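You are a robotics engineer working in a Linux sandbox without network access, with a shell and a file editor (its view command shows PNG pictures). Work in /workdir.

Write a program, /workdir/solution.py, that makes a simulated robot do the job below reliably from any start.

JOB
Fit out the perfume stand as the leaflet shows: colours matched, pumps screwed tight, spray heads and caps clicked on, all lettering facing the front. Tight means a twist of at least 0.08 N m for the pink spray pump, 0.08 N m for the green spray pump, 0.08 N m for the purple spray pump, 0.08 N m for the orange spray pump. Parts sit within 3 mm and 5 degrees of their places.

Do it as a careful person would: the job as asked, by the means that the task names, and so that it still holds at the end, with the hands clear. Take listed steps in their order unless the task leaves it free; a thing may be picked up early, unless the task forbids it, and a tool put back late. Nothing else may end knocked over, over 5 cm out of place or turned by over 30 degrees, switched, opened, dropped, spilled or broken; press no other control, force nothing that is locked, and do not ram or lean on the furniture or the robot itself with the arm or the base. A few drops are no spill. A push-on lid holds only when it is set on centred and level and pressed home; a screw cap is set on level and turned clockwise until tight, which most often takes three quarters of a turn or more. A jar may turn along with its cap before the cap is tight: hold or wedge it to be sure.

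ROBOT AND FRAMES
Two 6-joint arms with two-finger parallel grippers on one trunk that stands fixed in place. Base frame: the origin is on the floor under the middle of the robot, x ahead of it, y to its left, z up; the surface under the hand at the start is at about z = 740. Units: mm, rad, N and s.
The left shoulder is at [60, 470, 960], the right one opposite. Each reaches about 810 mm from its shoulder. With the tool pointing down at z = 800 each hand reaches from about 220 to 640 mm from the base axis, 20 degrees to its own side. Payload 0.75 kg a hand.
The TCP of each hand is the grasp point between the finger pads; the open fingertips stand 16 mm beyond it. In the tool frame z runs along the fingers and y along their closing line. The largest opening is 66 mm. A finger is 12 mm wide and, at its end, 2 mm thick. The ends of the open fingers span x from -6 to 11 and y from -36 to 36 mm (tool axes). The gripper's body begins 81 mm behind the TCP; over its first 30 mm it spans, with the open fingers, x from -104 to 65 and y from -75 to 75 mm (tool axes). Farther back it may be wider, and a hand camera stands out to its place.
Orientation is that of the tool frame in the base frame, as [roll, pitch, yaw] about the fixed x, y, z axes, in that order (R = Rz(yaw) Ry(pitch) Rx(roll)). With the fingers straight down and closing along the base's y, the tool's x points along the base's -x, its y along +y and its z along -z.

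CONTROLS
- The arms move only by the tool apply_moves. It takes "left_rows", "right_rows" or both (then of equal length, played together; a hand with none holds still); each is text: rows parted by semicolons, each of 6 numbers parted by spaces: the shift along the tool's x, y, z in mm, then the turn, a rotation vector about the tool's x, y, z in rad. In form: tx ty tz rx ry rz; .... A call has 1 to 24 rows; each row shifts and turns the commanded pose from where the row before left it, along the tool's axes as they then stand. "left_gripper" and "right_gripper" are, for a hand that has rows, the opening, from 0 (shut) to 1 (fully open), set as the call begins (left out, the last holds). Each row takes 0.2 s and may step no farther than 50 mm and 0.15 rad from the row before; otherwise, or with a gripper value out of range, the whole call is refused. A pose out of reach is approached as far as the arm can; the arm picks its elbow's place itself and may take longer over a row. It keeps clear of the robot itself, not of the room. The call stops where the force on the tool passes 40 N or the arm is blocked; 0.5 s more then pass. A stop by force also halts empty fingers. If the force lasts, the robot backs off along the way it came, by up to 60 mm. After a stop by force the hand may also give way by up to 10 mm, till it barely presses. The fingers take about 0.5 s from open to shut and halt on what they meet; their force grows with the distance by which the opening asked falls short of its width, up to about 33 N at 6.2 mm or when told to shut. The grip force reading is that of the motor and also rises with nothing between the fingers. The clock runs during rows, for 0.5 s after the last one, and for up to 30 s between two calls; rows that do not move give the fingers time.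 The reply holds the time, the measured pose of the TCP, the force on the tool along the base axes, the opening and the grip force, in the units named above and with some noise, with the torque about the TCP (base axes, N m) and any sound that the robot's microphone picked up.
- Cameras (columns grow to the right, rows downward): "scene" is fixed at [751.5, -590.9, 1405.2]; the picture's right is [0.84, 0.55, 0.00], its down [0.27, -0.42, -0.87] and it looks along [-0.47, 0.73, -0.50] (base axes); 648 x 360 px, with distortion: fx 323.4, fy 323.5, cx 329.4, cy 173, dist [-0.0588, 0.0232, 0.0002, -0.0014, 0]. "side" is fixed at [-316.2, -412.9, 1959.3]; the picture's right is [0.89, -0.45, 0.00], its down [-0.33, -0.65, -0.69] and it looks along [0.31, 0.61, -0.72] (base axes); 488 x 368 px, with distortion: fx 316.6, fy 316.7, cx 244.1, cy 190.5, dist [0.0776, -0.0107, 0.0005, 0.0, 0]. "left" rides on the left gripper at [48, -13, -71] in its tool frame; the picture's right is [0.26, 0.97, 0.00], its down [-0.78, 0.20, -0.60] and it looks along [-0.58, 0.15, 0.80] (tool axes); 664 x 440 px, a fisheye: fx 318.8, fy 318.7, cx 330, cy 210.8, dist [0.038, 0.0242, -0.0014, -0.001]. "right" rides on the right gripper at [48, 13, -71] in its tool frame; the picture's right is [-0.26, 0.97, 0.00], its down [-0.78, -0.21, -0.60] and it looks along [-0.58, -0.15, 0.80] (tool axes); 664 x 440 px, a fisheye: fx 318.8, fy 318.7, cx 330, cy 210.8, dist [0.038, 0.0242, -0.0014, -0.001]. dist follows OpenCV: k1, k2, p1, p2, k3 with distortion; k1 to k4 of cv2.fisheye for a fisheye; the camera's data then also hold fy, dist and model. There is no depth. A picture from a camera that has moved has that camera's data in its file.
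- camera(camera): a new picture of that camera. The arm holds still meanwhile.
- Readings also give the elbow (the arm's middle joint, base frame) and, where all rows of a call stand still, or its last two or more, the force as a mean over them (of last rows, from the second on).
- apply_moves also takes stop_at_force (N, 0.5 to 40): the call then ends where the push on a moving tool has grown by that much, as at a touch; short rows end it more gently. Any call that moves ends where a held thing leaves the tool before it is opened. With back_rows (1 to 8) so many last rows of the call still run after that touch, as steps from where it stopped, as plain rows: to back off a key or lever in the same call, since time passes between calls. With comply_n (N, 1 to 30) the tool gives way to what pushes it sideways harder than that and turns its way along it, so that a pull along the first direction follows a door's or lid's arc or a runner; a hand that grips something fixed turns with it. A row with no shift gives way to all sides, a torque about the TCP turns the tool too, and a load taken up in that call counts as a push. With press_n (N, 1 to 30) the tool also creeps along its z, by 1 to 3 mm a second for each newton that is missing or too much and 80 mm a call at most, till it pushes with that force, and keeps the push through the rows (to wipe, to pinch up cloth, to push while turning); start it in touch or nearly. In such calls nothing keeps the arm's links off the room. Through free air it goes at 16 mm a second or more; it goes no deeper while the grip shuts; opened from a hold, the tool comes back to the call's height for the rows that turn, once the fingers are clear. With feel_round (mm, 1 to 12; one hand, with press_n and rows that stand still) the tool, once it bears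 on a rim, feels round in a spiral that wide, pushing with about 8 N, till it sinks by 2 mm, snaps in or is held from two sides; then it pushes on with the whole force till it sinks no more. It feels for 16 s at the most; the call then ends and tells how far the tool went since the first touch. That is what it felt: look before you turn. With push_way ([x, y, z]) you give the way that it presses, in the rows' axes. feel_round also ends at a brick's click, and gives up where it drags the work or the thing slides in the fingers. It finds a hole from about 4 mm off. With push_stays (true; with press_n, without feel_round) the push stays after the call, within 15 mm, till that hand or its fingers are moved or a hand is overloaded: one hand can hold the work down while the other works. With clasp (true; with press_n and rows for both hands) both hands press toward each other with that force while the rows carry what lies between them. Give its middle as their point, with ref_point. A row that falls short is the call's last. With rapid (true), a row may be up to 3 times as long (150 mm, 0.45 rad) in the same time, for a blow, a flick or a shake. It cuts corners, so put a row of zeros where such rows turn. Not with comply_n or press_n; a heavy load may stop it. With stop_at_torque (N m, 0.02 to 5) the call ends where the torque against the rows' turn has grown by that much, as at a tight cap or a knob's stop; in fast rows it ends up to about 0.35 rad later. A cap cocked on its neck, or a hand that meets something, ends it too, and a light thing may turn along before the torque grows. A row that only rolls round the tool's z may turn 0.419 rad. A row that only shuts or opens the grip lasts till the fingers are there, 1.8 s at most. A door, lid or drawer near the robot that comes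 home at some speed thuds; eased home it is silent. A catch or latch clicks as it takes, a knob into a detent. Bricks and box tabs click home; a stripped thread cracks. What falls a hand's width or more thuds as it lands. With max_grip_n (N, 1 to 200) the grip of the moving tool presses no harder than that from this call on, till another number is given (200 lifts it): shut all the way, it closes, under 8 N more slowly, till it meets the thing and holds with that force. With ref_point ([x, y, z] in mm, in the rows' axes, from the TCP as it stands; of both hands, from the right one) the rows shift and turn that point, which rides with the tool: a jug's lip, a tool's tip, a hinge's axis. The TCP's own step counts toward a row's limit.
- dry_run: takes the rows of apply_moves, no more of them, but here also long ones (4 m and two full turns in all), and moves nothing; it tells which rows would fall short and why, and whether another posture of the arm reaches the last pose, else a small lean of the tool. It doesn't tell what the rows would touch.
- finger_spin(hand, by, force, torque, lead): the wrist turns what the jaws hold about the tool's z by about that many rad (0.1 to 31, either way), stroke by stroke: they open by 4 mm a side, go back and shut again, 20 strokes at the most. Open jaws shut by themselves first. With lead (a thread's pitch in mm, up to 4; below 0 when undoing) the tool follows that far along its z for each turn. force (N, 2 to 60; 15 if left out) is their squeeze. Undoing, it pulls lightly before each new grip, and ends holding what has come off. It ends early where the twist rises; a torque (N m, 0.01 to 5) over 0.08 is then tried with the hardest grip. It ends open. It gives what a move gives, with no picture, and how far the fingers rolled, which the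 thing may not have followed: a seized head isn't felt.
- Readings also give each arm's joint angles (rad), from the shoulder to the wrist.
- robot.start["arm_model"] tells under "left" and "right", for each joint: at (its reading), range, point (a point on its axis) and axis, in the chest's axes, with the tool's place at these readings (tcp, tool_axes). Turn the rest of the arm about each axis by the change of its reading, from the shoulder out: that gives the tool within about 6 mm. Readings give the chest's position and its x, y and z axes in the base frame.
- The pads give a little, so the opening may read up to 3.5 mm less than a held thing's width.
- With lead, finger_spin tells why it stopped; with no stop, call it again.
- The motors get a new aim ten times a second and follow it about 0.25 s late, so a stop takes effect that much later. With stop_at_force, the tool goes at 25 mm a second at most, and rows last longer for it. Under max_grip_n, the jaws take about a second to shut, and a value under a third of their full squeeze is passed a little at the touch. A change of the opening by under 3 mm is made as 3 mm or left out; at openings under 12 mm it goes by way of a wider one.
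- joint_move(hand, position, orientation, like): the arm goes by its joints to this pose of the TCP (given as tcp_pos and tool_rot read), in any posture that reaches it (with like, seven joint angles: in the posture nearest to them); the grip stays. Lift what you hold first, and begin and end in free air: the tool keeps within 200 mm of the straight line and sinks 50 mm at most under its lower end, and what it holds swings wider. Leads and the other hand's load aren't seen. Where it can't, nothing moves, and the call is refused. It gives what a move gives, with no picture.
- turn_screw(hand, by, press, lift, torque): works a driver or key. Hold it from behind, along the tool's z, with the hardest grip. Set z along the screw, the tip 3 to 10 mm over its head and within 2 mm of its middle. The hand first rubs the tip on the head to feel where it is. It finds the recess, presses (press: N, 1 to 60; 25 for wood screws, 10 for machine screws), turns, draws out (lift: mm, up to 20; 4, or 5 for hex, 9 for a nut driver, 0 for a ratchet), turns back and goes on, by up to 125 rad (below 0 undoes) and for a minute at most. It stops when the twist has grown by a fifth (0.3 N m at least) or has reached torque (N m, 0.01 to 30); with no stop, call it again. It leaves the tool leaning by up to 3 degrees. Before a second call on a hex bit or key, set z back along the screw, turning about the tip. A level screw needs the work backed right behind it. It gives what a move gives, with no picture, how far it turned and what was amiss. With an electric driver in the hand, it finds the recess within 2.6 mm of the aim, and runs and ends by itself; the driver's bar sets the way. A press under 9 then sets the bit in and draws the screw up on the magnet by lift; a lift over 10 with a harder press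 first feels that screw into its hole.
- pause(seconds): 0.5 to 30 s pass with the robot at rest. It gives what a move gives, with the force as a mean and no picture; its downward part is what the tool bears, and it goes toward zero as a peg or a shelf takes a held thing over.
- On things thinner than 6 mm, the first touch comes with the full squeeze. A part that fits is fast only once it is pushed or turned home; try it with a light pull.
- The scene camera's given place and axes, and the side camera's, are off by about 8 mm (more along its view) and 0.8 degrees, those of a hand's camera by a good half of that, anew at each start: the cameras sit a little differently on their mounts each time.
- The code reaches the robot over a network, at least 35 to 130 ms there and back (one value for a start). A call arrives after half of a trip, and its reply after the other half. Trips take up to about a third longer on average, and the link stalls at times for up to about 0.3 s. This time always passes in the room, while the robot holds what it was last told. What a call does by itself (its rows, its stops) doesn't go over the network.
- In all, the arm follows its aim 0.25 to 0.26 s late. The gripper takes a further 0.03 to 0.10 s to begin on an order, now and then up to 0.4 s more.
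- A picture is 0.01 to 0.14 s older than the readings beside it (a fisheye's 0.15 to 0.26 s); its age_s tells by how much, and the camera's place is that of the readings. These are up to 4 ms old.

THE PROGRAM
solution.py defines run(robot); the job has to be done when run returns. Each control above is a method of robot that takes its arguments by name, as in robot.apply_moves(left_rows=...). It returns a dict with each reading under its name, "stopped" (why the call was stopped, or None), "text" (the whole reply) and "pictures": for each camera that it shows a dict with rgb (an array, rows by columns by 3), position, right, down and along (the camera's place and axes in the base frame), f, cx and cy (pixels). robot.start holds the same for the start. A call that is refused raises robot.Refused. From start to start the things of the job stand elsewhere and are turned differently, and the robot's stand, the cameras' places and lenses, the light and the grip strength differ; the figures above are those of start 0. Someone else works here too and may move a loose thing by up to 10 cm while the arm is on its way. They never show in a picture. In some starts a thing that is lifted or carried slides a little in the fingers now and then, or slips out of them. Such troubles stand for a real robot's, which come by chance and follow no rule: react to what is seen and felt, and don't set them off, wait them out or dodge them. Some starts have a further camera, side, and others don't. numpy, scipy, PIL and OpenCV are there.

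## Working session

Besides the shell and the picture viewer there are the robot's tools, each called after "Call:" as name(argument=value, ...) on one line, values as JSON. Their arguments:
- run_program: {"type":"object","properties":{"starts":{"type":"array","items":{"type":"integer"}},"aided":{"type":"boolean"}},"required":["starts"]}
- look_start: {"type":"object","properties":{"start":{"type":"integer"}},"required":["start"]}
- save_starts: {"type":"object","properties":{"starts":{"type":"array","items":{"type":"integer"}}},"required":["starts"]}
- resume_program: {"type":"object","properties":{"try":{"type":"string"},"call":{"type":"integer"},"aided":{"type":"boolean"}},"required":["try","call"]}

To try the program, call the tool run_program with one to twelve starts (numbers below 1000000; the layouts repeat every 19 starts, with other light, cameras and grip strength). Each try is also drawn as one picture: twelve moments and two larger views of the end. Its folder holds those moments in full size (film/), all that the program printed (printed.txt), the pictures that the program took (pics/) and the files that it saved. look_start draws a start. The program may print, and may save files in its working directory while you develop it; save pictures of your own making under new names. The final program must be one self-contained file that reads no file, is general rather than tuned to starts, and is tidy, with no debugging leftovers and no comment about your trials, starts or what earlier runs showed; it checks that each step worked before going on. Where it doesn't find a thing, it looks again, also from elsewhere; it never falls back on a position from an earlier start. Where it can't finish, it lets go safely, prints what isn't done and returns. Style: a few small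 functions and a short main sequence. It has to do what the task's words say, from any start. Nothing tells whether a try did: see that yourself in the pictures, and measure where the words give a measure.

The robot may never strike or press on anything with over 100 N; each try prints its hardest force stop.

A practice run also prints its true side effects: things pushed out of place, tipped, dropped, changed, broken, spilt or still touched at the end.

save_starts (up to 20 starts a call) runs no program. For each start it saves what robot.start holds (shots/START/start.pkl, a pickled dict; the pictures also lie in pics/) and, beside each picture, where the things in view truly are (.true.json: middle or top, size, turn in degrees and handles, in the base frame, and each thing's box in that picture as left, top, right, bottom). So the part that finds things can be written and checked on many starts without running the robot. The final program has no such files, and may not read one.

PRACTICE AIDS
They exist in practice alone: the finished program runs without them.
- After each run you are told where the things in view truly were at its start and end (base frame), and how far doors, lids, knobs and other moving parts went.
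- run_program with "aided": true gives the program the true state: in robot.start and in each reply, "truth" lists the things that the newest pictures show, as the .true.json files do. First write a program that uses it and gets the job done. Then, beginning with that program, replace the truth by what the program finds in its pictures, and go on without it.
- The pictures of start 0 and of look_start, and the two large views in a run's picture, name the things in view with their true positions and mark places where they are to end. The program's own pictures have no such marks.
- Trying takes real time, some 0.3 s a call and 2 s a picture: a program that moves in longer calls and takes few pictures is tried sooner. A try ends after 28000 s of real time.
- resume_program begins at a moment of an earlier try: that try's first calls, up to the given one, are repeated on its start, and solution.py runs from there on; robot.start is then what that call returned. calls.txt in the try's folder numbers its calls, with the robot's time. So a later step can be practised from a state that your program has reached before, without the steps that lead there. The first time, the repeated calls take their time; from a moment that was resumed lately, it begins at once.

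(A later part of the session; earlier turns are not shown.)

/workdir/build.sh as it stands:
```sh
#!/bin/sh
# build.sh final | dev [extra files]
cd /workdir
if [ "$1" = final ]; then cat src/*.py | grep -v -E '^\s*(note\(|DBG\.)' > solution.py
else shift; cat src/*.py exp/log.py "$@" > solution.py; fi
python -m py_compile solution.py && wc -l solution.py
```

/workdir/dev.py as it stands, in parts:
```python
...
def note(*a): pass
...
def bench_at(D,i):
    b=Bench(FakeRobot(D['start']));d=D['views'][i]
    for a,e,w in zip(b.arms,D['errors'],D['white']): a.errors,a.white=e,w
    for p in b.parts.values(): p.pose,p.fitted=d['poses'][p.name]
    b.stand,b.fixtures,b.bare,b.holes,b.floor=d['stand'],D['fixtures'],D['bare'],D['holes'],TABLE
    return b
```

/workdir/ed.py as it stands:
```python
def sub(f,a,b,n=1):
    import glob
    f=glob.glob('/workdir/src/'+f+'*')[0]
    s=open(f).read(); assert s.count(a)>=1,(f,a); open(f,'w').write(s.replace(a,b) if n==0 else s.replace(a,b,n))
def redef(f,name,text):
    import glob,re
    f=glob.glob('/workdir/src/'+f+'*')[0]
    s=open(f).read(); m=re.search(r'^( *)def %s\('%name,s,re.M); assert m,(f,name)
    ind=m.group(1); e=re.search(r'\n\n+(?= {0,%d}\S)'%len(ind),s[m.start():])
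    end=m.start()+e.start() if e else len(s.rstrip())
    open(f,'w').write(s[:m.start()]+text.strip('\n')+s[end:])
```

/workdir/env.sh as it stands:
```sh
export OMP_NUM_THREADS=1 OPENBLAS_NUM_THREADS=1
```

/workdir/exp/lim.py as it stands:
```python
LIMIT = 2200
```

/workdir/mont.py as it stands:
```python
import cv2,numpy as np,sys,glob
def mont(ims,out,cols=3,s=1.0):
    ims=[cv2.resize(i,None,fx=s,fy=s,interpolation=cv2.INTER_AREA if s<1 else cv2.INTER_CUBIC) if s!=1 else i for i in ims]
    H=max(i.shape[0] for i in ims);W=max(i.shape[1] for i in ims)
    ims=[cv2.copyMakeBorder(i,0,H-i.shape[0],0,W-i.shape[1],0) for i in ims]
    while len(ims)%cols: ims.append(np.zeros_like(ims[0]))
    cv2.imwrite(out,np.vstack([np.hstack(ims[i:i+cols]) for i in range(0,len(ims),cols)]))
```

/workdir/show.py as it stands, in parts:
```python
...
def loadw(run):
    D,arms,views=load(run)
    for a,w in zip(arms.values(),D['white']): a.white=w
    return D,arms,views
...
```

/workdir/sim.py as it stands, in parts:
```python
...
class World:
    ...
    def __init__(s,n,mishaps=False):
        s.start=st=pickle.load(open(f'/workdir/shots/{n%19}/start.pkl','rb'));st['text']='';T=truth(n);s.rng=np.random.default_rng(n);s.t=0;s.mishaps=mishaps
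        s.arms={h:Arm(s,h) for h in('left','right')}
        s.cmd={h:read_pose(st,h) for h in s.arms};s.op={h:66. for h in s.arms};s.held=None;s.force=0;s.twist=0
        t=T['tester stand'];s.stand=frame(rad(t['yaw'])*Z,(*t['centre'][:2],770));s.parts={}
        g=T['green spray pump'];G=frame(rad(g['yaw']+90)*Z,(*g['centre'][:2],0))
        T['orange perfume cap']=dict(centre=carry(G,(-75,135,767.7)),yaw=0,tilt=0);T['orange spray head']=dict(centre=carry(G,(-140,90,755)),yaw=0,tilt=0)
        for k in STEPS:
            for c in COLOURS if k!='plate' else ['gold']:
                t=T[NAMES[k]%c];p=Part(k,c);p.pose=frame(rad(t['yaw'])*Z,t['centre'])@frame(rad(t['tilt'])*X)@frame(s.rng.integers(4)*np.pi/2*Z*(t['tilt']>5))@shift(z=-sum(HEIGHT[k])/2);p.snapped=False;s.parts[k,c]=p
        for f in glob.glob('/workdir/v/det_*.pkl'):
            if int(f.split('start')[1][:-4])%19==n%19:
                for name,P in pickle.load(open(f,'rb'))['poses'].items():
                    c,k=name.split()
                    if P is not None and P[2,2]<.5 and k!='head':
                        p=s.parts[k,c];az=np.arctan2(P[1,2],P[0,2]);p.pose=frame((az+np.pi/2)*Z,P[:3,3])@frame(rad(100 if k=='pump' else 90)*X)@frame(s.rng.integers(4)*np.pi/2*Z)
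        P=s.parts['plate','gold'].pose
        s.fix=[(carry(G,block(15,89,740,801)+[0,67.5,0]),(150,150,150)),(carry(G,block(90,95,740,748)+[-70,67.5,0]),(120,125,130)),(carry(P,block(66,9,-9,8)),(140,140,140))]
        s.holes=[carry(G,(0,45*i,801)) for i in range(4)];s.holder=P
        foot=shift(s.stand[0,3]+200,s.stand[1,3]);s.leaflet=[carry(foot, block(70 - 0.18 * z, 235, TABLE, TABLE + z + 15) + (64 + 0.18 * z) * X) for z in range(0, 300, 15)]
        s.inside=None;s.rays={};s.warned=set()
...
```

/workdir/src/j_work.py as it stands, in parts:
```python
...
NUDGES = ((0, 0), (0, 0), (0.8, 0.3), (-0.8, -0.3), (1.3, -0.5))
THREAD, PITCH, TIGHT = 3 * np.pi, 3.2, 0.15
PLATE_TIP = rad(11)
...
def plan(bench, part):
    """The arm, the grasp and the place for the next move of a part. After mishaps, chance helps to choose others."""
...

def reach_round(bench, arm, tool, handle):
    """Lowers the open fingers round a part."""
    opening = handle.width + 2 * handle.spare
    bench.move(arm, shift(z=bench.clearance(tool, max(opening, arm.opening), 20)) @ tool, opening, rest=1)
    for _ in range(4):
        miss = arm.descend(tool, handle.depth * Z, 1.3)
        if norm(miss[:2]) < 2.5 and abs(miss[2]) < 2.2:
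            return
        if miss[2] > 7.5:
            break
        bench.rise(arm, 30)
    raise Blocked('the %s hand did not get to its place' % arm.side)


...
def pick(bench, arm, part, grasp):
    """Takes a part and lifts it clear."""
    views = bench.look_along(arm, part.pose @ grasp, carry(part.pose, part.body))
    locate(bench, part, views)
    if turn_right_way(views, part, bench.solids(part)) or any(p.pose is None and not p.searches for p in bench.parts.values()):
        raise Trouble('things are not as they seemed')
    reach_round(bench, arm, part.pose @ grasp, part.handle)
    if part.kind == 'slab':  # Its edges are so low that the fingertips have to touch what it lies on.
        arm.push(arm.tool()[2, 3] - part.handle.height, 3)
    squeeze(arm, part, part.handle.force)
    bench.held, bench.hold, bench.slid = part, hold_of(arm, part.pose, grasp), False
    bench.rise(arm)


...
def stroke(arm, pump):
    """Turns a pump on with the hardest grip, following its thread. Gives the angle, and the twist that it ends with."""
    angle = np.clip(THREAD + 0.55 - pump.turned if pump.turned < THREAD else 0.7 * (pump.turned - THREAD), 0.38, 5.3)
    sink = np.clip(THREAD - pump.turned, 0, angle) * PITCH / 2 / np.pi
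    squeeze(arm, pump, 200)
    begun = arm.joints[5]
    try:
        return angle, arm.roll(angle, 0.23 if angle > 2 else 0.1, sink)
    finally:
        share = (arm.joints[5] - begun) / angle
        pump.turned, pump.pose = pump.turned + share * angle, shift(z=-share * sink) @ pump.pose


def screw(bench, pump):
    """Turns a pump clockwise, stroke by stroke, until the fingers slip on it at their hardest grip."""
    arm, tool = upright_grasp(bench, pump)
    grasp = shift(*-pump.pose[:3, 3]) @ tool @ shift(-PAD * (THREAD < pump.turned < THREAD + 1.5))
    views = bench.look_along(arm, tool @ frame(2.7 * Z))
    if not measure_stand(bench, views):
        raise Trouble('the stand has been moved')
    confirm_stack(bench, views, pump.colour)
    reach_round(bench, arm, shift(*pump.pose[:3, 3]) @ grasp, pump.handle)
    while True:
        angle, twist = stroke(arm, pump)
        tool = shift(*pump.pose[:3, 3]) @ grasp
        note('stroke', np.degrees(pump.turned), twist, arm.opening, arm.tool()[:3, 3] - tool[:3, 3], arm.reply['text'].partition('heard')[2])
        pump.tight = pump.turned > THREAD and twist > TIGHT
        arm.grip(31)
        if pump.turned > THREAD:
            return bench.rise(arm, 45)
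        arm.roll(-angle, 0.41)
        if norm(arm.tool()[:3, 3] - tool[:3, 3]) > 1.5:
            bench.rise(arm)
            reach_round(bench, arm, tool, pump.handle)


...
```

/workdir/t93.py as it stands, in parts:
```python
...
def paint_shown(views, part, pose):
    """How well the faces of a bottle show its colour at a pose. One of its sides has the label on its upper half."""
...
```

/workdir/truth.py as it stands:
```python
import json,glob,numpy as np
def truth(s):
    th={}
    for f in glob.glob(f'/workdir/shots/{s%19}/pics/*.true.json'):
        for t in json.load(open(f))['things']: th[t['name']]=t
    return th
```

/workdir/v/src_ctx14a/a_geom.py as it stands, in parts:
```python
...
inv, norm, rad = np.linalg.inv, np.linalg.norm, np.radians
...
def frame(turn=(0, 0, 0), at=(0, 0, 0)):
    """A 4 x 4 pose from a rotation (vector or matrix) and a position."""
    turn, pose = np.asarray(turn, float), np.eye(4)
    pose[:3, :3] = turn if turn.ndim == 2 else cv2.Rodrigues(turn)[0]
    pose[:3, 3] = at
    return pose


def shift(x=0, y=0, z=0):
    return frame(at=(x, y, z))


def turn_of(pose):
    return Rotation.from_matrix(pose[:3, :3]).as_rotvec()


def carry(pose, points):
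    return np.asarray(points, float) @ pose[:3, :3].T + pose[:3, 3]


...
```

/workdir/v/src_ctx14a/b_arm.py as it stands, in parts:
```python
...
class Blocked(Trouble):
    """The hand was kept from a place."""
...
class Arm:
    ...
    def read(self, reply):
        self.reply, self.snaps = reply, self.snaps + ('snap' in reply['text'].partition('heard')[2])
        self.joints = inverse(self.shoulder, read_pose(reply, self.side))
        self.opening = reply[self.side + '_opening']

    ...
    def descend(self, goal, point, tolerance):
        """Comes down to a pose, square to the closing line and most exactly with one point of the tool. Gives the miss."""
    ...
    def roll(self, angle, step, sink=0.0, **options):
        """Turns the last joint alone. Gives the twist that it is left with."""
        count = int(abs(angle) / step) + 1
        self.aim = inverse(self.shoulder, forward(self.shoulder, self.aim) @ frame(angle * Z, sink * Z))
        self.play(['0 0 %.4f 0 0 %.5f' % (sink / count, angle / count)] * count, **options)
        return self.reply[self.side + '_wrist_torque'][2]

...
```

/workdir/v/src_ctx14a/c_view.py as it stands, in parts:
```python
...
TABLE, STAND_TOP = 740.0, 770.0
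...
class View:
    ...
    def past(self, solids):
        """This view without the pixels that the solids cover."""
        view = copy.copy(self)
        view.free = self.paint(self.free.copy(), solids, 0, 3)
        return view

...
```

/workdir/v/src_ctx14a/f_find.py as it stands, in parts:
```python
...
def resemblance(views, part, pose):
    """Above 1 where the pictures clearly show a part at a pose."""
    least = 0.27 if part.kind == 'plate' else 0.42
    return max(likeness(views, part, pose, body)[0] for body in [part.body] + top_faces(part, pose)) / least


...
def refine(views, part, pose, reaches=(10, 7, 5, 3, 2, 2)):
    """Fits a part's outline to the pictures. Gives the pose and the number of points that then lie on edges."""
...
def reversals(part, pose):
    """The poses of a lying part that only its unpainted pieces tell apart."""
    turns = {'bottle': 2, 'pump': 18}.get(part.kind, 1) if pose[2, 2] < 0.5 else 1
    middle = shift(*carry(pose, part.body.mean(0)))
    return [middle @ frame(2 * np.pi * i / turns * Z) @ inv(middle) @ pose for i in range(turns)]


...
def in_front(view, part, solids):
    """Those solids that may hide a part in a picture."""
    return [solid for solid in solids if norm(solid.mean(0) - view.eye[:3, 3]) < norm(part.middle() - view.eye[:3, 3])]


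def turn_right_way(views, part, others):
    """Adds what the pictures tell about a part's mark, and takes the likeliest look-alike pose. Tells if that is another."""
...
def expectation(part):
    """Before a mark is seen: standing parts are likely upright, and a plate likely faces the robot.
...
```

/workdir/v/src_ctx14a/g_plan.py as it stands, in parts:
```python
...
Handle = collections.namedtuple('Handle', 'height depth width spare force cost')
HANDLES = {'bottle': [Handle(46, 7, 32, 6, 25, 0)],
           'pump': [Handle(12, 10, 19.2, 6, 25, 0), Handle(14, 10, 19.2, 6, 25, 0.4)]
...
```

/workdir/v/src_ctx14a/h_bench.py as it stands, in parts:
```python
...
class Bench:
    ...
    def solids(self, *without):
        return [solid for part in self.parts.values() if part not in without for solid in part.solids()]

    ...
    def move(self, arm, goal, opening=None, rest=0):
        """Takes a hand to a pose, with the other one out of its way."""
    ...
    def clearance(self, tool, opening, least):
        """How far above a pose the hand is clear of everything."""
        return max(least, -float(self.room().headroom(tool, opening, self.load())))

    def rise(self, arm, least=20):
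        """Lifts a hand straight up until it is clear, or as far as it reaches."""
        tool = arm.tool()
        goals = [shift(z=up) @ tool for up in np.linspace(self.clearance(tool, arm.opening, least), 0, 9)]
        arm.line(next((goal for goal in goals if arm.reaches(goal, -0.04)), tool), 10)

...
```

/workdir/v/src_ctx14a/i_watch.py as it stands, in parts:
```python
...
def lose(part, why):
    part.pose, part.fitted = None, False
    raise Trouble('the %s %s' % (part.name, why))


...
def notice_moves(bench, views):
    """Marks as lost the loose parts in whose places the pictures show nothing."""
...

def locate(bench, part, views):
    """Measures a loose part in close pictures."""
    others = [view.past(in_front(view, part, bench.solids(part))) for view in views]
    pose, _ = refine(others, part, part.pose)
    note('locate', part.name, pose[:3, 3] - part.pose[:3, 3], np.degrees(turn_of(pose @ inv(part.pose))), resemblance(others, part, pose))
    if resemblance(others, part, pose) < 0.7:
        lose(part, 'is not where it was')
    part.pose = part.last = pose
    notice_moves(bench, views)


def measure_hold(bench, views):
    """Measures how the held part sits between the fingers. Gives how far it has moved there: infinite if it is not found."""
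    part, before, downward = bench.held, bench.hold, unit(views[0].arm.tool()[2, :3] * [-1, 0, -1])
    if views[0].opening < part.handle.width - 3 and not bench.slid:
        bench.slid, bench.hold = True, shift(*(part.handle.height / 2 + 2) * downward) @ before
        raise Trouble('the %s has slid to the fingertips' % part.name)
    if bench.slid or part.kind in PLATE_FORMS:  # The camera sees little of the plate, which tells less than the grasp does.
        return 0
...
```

```bash
cd /workdir && . ./env.sh && cat > t94.py <<'EOF'
from show import *
exec(open('t93.py').read().split('run=sys')[0])
run=sys.argv[1]
D,arms,views=loadw(run)
for e in D['log']:
    if e[0]=='DBG' or e[3][0]!='locate' or 'bottle' not in e[3][1]: continue
    i=e[2]-1;name=e[3][1];P=D['views'][i]['poses'][name][0]
    if P[2,2]>.5: continue
    b=bench_at(D,i);part=b.parts['bottle',name.split()[0]]
    vs=[v.past(in_front(v,part,b.solids(part))) for v in views[i-1:i+1]]
    tr=D['views'][i]['truth'];t=tr.get(name.replace(' ',' perfume '));s=tr['tester stand']
    to_true=frame(rad(s['yaw'])*Z,np.r_[s['centre'][:2],770])@inv(b.stand)
    res=[]
    for r,R in enumerate(reversals(part,P)):
        for sl in (0,-12,12,-24,24):
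            q,h=refine(vs,part,R@shift(z=sl))
            err=(carry(to_true@q,35*Z)-t['centre'])@(to_true@q)[:3,2]
            res.append((h,r,sl,err,paint_shown(vs,part,q),q))
    cur=res[0];alt=max((x for x in res[1:] if x[1] or norm(x[5][:3,3]-cur[5][:3,3])>5),key=lambda x:x[0])
    print(run,i,name.split()[0].ljust(6),'cur hits %3d err %3.0f paint %3.0f'%(cur[0],cur[3],cur[4]),'| alt hits %3d rev %d slide %3d err %3.0f paint %3.0f'%alt[:5],'ratio %.2f'%(alt[0]/max(cur[0],1)))
EOF
for r in runs/027_* runs/031_* runs/032_start224 runs/025_start186 runs/023_start129; do timeout 300 python t94.py $(basename $r); done 2>&1 | awk '$NF>0.88' | cut -c1-150
```

```text
027_start199 47 purple cur hits 369 err  -3 paint  77 | alt hits 333 rev 1 slide   0 err  15 paint  79 ratio 0.90
027_start201 47 purple cur hits 475 err   1 paint  33 | alt hits 471 rev 1 slide   0 err  11 paint  32 ratio 0.99
027_start207 42 purple cur hits 534 err   0 paint  56 | alt hits 481 rev 1 slide   0 err  12 paint  49 ratio 0.90
027_start208 48 purple cur hits 546 err  -2 paint  56 | alt hits 501 rev 1 slide   0 err  14 paint  42 ratio 0.92
031_start214 74 orange cur hits 308 err  -2 paint  68 | alt hits 301 rev 1 slide   0 err  13 paint  65 ratio 0.98
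031_start217 41 purple cur hits 494 err   1 paint  86 | alt hits 447 rev 1 slide   0 err  11 paint  85 ratio 0.90
031_start218 55 purple cur hits 334 err  -2 paint  59 | alt hits 300 rev 1 slide   0 err  13 paint  61 ratio 0.90
031_start220 47 purple cur hits 397 err   1 paint  33 | alt hits 404 rev 1 slide   0 err  11 paint   5 ratio 1.02
031_start224 41 purple cur hits 274 err -19 paint  44 | alt hits 328 rev 0 slide  24 err   1 paint  88 ratio 1.20
031_start224 46 purple cur hits 144 err -27 paint  20 | alt hits 443 rev 0 slide  24 err  -1 paint  53 ratio 3.08
031_start227 48 purple cur hits 574 err  -2 paint  55 | alt hits 509 rev 1 slide   0 err  14 paint  36 ratio 0.89
032_start224 43 purple cur hits 245 err  31 paint  47 | alt hits 343 rev 1 slide  24 err   2 paint  88 ratio 1.40
032_start224 45 purple cur hits 247 err  32 paint  44 | alt hits 331 rev 1 slide  24 err   2 paint  81 ratio 1.34
032_start224 61 purple cur hits 235 err  31 paint  50 | alt hits 292 rev 1 slide  24 err   2 paint  84 ratio 1.24
032_start224 63 purple cur hits 230 err  31 paint  49 | alt hits 265 rev 1 slide  24 err   2 paint  84 ratio 1.15
032_start224 79 purple cur hits 239 err  33 paint  46 | alt hits 256 rev 1 slide  24 err   1 paint  84 ratio 1.07
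032_start224 81 purple cur hits 229 err  33 paint  49 | alt hits 250 rev 0 slide -24 err  11 paint  46 ratio 1.09
032_start224 83 purple cur hits 277 err  33 paint  61 | alt hits 271 rev 1 slide   0 err -22 paint  35 ratio 0.98
032_start224 85 purple cur hits 274 err  34 paint  60 | alt hits 284 rev 1 slide  24 err   1 paint  69 ratio 1.04
025_start186 41 purple cur hits 198 err -19 paint  44 | alt hits 306 rev 0 slide  12 err   2 paint  88 ratio 1.55
025_start186 45 purple cur hits 141 err -25 paint  15 | alt hits 394 rev 0 slide  24 err  -1 paint  53 ratio 2.79
023_start129 47 purple cur hits 262 err -20 paint  38 | alt hits 364 rev 0 slide  24 err   2 paint  86 ratio 1.39
023_start129 51 purple cur hits 123 err -25 paint  27 | alt hits 396 rev 0 slide  24 err  -0 paint  49 ratio 3.22
```

```bash
cd /workdir && . ./env.sh && python - <<'EOF'
from ed import *
redef('i_','locate','''
def locate(bench, part, views):
    """Measures a loose part in close pictures. Tells whether it lies quite otherwise than it seemed to."""
    others = [view.past(in_front(view, part, bench.solids(part))) for view in views]
    pose, hits = refine(others, part, part.pose)
    if part.kind == 'bottle' and pose[2, 2] < 0.5:  # From afar, its label may have been taken for its end.
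        fits = [refine(others, part, turned @ shift(z=slide)) for turned in reversals(part, part.pose) for slide in range(-24, 25, 12)]
        pose = max([(pose, 1.1 * hits)] + fits, key=lambda found: found[1])[0]
    note('locate', part.name, pose[:3, 3] - part.pose[:3, 3], np.degrees(turn_of(pose @ inv(part.pose))), resemblance(others, part, pose))
    if resemblance(others, part, pose) < 0.7:
        lose(part, 'is not where it was')
    mistaken = norm(pose[:3, 3] - part.pose[:3, 3]) > 15
    part.pose = part.last = pose
    if mistaken:
        part.evidence, part.inspected = expectation(part), False
    notice_moves(bench, views)
    return turn_right_way(views, part, bench.solids(part)) or mistaken
''')
sub('j_','''    locate(bench, part, views)
    if turn_right_way(views, part, bench.solids(part)) or any(p.pose is None and not p.searches for p in bench.parts.values()):
''','''    if locate(bench, part, views) or any(other.pose is None and not other.searches for other in bench.parts.values()):
''')
redef('j_','reach_round','''
def reach_round(bench, arm, tool, part):
    """Lowers the open fingers round a part."""
    opening, slack = part.handle.width + 2 * part.handle.spare, 1.8 if part.kind == 'bottle' else 1
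    bench.move(arm, shift(z=bench.clearance(tool, max(opening, arm.opening), 20)) @ tool, opening, rest=1)
    for _ in range(4):
        miss = arm.descend(tool, part.handle.depth * Z, 1.3)
        if norm(miss[:2]) < 2.5 * slack and abs(miss[2]) < 2.2 * slack:
            return
        if miss[2] > 7.5:
            break
        bench.rise(arm, 30)
    raise Blocked('the %s hand did not get to its place' % arm.side)
''')
sub('j_','part.pose @ grasp, part.handle)','part.pose @ grasp, part)')
sub('j_','@ grasp, pump.handle)','@ grasp, pump)')
sub('j_','reach_round(bench, arm, tool, pump.handle)','reach_round(bench, arm, tool, pump)')
sub('j_','Gives the angle, and the twist that it ends with.','Gives the angle, and the mean twist near its end.')
sub('j_','0.38, 5.3)','0.55, 5.3)')
sub('j_','return angle, arm.roll(angle, 0.23 if angle > 2 else 0.1, sink)','return angle, np.mean([arm.roll(angle - 0.34, 0.23, sink), arm.roll(0.17, 0.1), arm.roll(0.17, 0.1)])')
sub('j_','3 * np.pi, 3.2, 0.15','3 * np.pi, 3.2, 0.12')
EOF
grep -n "reach_round" src/*.py; cat > t95.py <<'EOF'
from show import *
import dev
run=sys.argv[1]
D,arms,views=loadw(run)
out=[]
dev.note=lambda *a: out.append(a)
for e in D['log']:
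    if e[0]=='DBG' or e[3][0]!='locate' or 'purple bottle' not in e[3][1]: continue
    i=e[2]-1;name=e[3][1];P=D['views'][i]['poses'][name][0]
    if P[2,2]>.5: continue
    b=bench_at(D,i);part=b.parts['bottle',name.split()[0]]
    t0=time.time()
    try: r=locate(b,part,views[i-1:i+1])
    except Trouble as t: r=t
    print(run,i,r,out[0][2:],part.evidence,round(time.time()-t0,1));out.clear()
EOF
for r in 032_start224 031_start224 025_start186 023_start129; do timeout 300 python t95.py $r; done
```

```text
src/j_work.py:93:def reach_round(bench, arm, tool, part):
src/j_work.py:127:    reach_round(bench, arm, part.pose @ grasp, part)
src/j_work.py:335:    reach_round(bench, arm, shift(*pump.pose[:3, 3]) @ grasp, pump)
src/j_work.py:347:            reach_round(bench, arm, tool, pump)
032_start224 43 True (array([-33.38,   6.53,  -1.99]), array([  0.16,  -0.14, 179.25]), np.float64(1.3551320160867284)) [2. 0. 0. 0.] 1.4
032_start224 45 True (array([-36.9 ,   6.43,   0.29]), array([ -0.16,  -0.45, 179.81]), np.float64(1.2664640324214793)) [2. 0. 0. 0.] 1.4
032_start224 61 True (array([-32.41,   5.84,  -0.46]), array([   0.13,   -0.27, -178.4 ]), np.float64(1.3988459520895262)) [2. 0. 0. 0.] 1.3
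032_start224 63 True (array([-31.75,   4.35,   0.18]), array([  -0.58,   -1.13, -177.39]), np.float64(1.3646922183507548)) [2. 0. 0. 0.] 1.3
032_start224 79 False (array([3.2 , 0.43, 0.02]), array([-0.27, -0.01,  2.2 ]), np.float64(1.2775842044134729)) [ 0.   -1.89  0.    0.  ] 1.4
032_start224 81 False (array([4.98, 1.58, 0.02]), array([0.69, 0.14, 4.13]), np.float64(1.2775842044134729)) [ 0.   -1.89  0.    0.  ] 1.3
032_start224 83 True (array([2.32, 0.89, 0.15]), array([0.2 , 0.18, 3.54]), np.float64(1.0370370370370372)) [1.2 0.  0.  0. ] 1.4
032_start224 85 True (array([0.29, 0.11, 1.06]), array([ 0.1 , -0.17,  1.01]), np.float64(1.05880921972876)) [1.23 0.   0.   0.  ] 1.5
031_start224 41 True (array([23.46, -2.6 , -2.  ]), array([-0.07, -0.18, -0.07]), np.float64(1.353817175819648)) [2. 0. 0. 0.] 1.6
031_start224 46 True (array([ 10.11, -18.35,  -2.78]), array([ 1.04, -0.03, -0.05]), np.float64(1.4424880498578083)) [2. 0. 0. 0.] 1.3
025_start186 41 True (array([23.87, -2.72, -2.3 ]), array([-0.33, -0.27, -0.89]), np.float64(1.3144530083049533)) [2. 0. 0. 0.] 1.4
025_start186 45 True (array([  9.16, -16.94,  -1.28]), array([3.17, 1.74, 0.26]), np.float64(1.4638669538167026)) [2. 0. 0. 0.] 1.2
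025_start186 58 False (array([ 0.1 ,  0.47, -1.74]), array([ 0.52, -0.81,  0.25]), np.float64(2.032520325203252)) [ 0. -2.  0.  0.] 1.3
023_start129 47 True (array([23.34, -3.18, -1.09]), array([ 0.21,  0.02, -0.2 ]), np.float64(1.2921022067363532)) [2. 0. 0. 0.] 1.4
023_start129 51 True (array([ 10.4 , -19.64,  -0.86]), array([2.6 , 0.9 , 0.26]), np.float64(1.4562211981566822)) [2. 0. 0. 0.] 1.2
023_start129 65 False (array([ 0.84, -0.29, -3.11]), array([ 0.42, -0.56, -0.06]), np.float64(1.9367015098722418)) [ 0.  0. -2.  0.] 1.1
```

```bash
cd /workdir && . ./env.sh && cat > t96.py <<'EOF'
from show import *
import dev
run=sys.argv[1]
D,arms,views=loadw(run)
out=[]
dev.note=lambda *a: out.append(a)
for e in D['log']:
    if e[0]=='DBG' or e[3][0]!='locate' or 'purple bottle' not in e[3][1]: continue
    i=e[2]-1;name=e[3][1];P=D['views'][i]['poses'][name][0]
    b=bench_at(D,i);part=b.parts['bottle',name.split()[0]]
    locate(b,part,views[i-1:i+1])
    try:
        arm,grasp,place=plan(b,part)
        T=part.pose@grasp
        print(run,out[-1],arm.side,part.handle,T[:3,3],T[:3,2],place.poses[0][:3,3],place.poses[0][:3,2])
    except Trouble as t: print(run,t)
    f=[s for s in b.fixtures if s[:,2].max()>TABLE+10 and s[:,0].min()>400 and s[:,1].max()>300]
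    print(part.last[:3,3],np.unique(f[0][:,:2].round(),axis=0).tolist())
    break
EOF
for r in 032_start224 031_start224 025_start186 023_start129; do timeout 300 python t96.py $r; done
```

```text
032_start224 the purple bottle cannot be carried to its place
[600.98 394.92 754.59] [[660.0, 385.0], [692.0, -69.0], [800.0, 395.0], [831.0, -59.0]]
031_start224 the purple bottle cannot be carried to its place
[601.46 394.86 754.87] [[668.0, 387.0], [692.0, -67.0], [808.0, 394.0], [832.0, -60.0]]
025_start186 the purple bottle cannot be carried to its place
[601.29 394.91 754.3 ] [[660.0, 385.0], [692.0, -69.0], [800.0, 395.0], [831.0, -59.0]]
023_start129 the purple bottle cannot be carried to its place
[600.91 394.73 754.85] [[658.0, 387.0], [698.0, -73.0], [797.0, 399.0], [837.0, -61.0]]
```

```bash
cd /workdir && . ./env.sh && python - <<'EOF'
from ed import *
sub('g_',"HANDLES = {'bottle': [Handle(46, 7, 32, 6, 25, 0)],","HANDLES = {'bottle': [Handle(46, 7, 32, 6, 25, 0), Handle(28, 7, 32, 6, 25, 2), Handle(12, 7, 32, 6, 25, 4)],")
EOF
sed -i 's/^    try:$/    t0=time.time()\n    try:/; s/place.poses\[0\]\[:3,2\])$/place.poses[0][:3,2],round(time.time()-t0,1))/' t96.py; for r in 032_start224 031_start224 025_start186 023_start129; do timeout 300 python t96.py $r; done; cat allsim.sh
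```

```text
032_start224 ('plan', np.float64(16.7)) left Handle(height=12, depth=7, width=32, spare=6, force=25, cost=4) [612.27 392.95 761.89] [ 0.34 -0.06 -0.94] [365.2  119.55 755.9 ] [-0.87 -0.5   0.  ] 4.6
[600.98 394.92 754.59] [[660.0, 385.0], [692.0, -69.0], [800.0, 395.0], [831.0, -59.0]]
031_start224 ('plan', np.float64(14.7)) left Handle(height=28, depth=7, width=32, spare=6, force=25, cost=2) [628.52 390.07 762.15] [ 0.34 -0.06 -0.94] [449.55 240.2  755.9 ] [-0.5  -0.87  0.  ] 4.5
[601.46 394.86 754.87] [[668.0, 387.0], [692.0, -67.0], [808.0, 394.0], [832.0, -60.0]]
025_start186 ('plan', np.float64(18.0)) left Handle(height=12, depth=7, width=32, spare=6, force=25, cost=4) [612.59 392.9  761.58] [ 0.34 -0.06 -0.94] [270.9 155.  755.9] [ 1. -0.  0.] 4.2
[601.29 394.91 754.3 ] [[660.0, 385.0], [692.0, -69.0], [800.0, 395.0], [831.0, -59.0]]
023_start129 ('plan', np.float64(18.1)) left Handle(height=12, depth=7, width=32, spare=6, force=25, cost=4) [612.28 392.72 762.02] [ 0.33 -0.05 -0.94] [394.55 185.2  755.9 ] [-0.5  -0.87  0.  ] 4.6
[600.91 394.73 754.85] [[658.0, 387.0], [698.0, -73.0], [797.0, 399.0], [837.0, -61.0]]
#!/bin/sh
# allsim.sh mode "list1" "list2"
cd /workdir; . ./env.sh
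timeout 570 python sim.py $1 $2 > v/o1.txt 2>&1 & timeout 570 python sim.py $1 $3 > v/o2.txt 2>&1; wait
cat v/o1.txt v/o2.txt | grep -v "Not done: nothing" | sed "s/('finger hits', '\(green\|purple\) cap')//" | cut -c1-260 | uniq -c
```

```bash
cd /workdir && . ./env.sh && ./build.sh dev exp/lim.py && cp -r src v/src_ctx14b
```

```text
2015 solution.py
```

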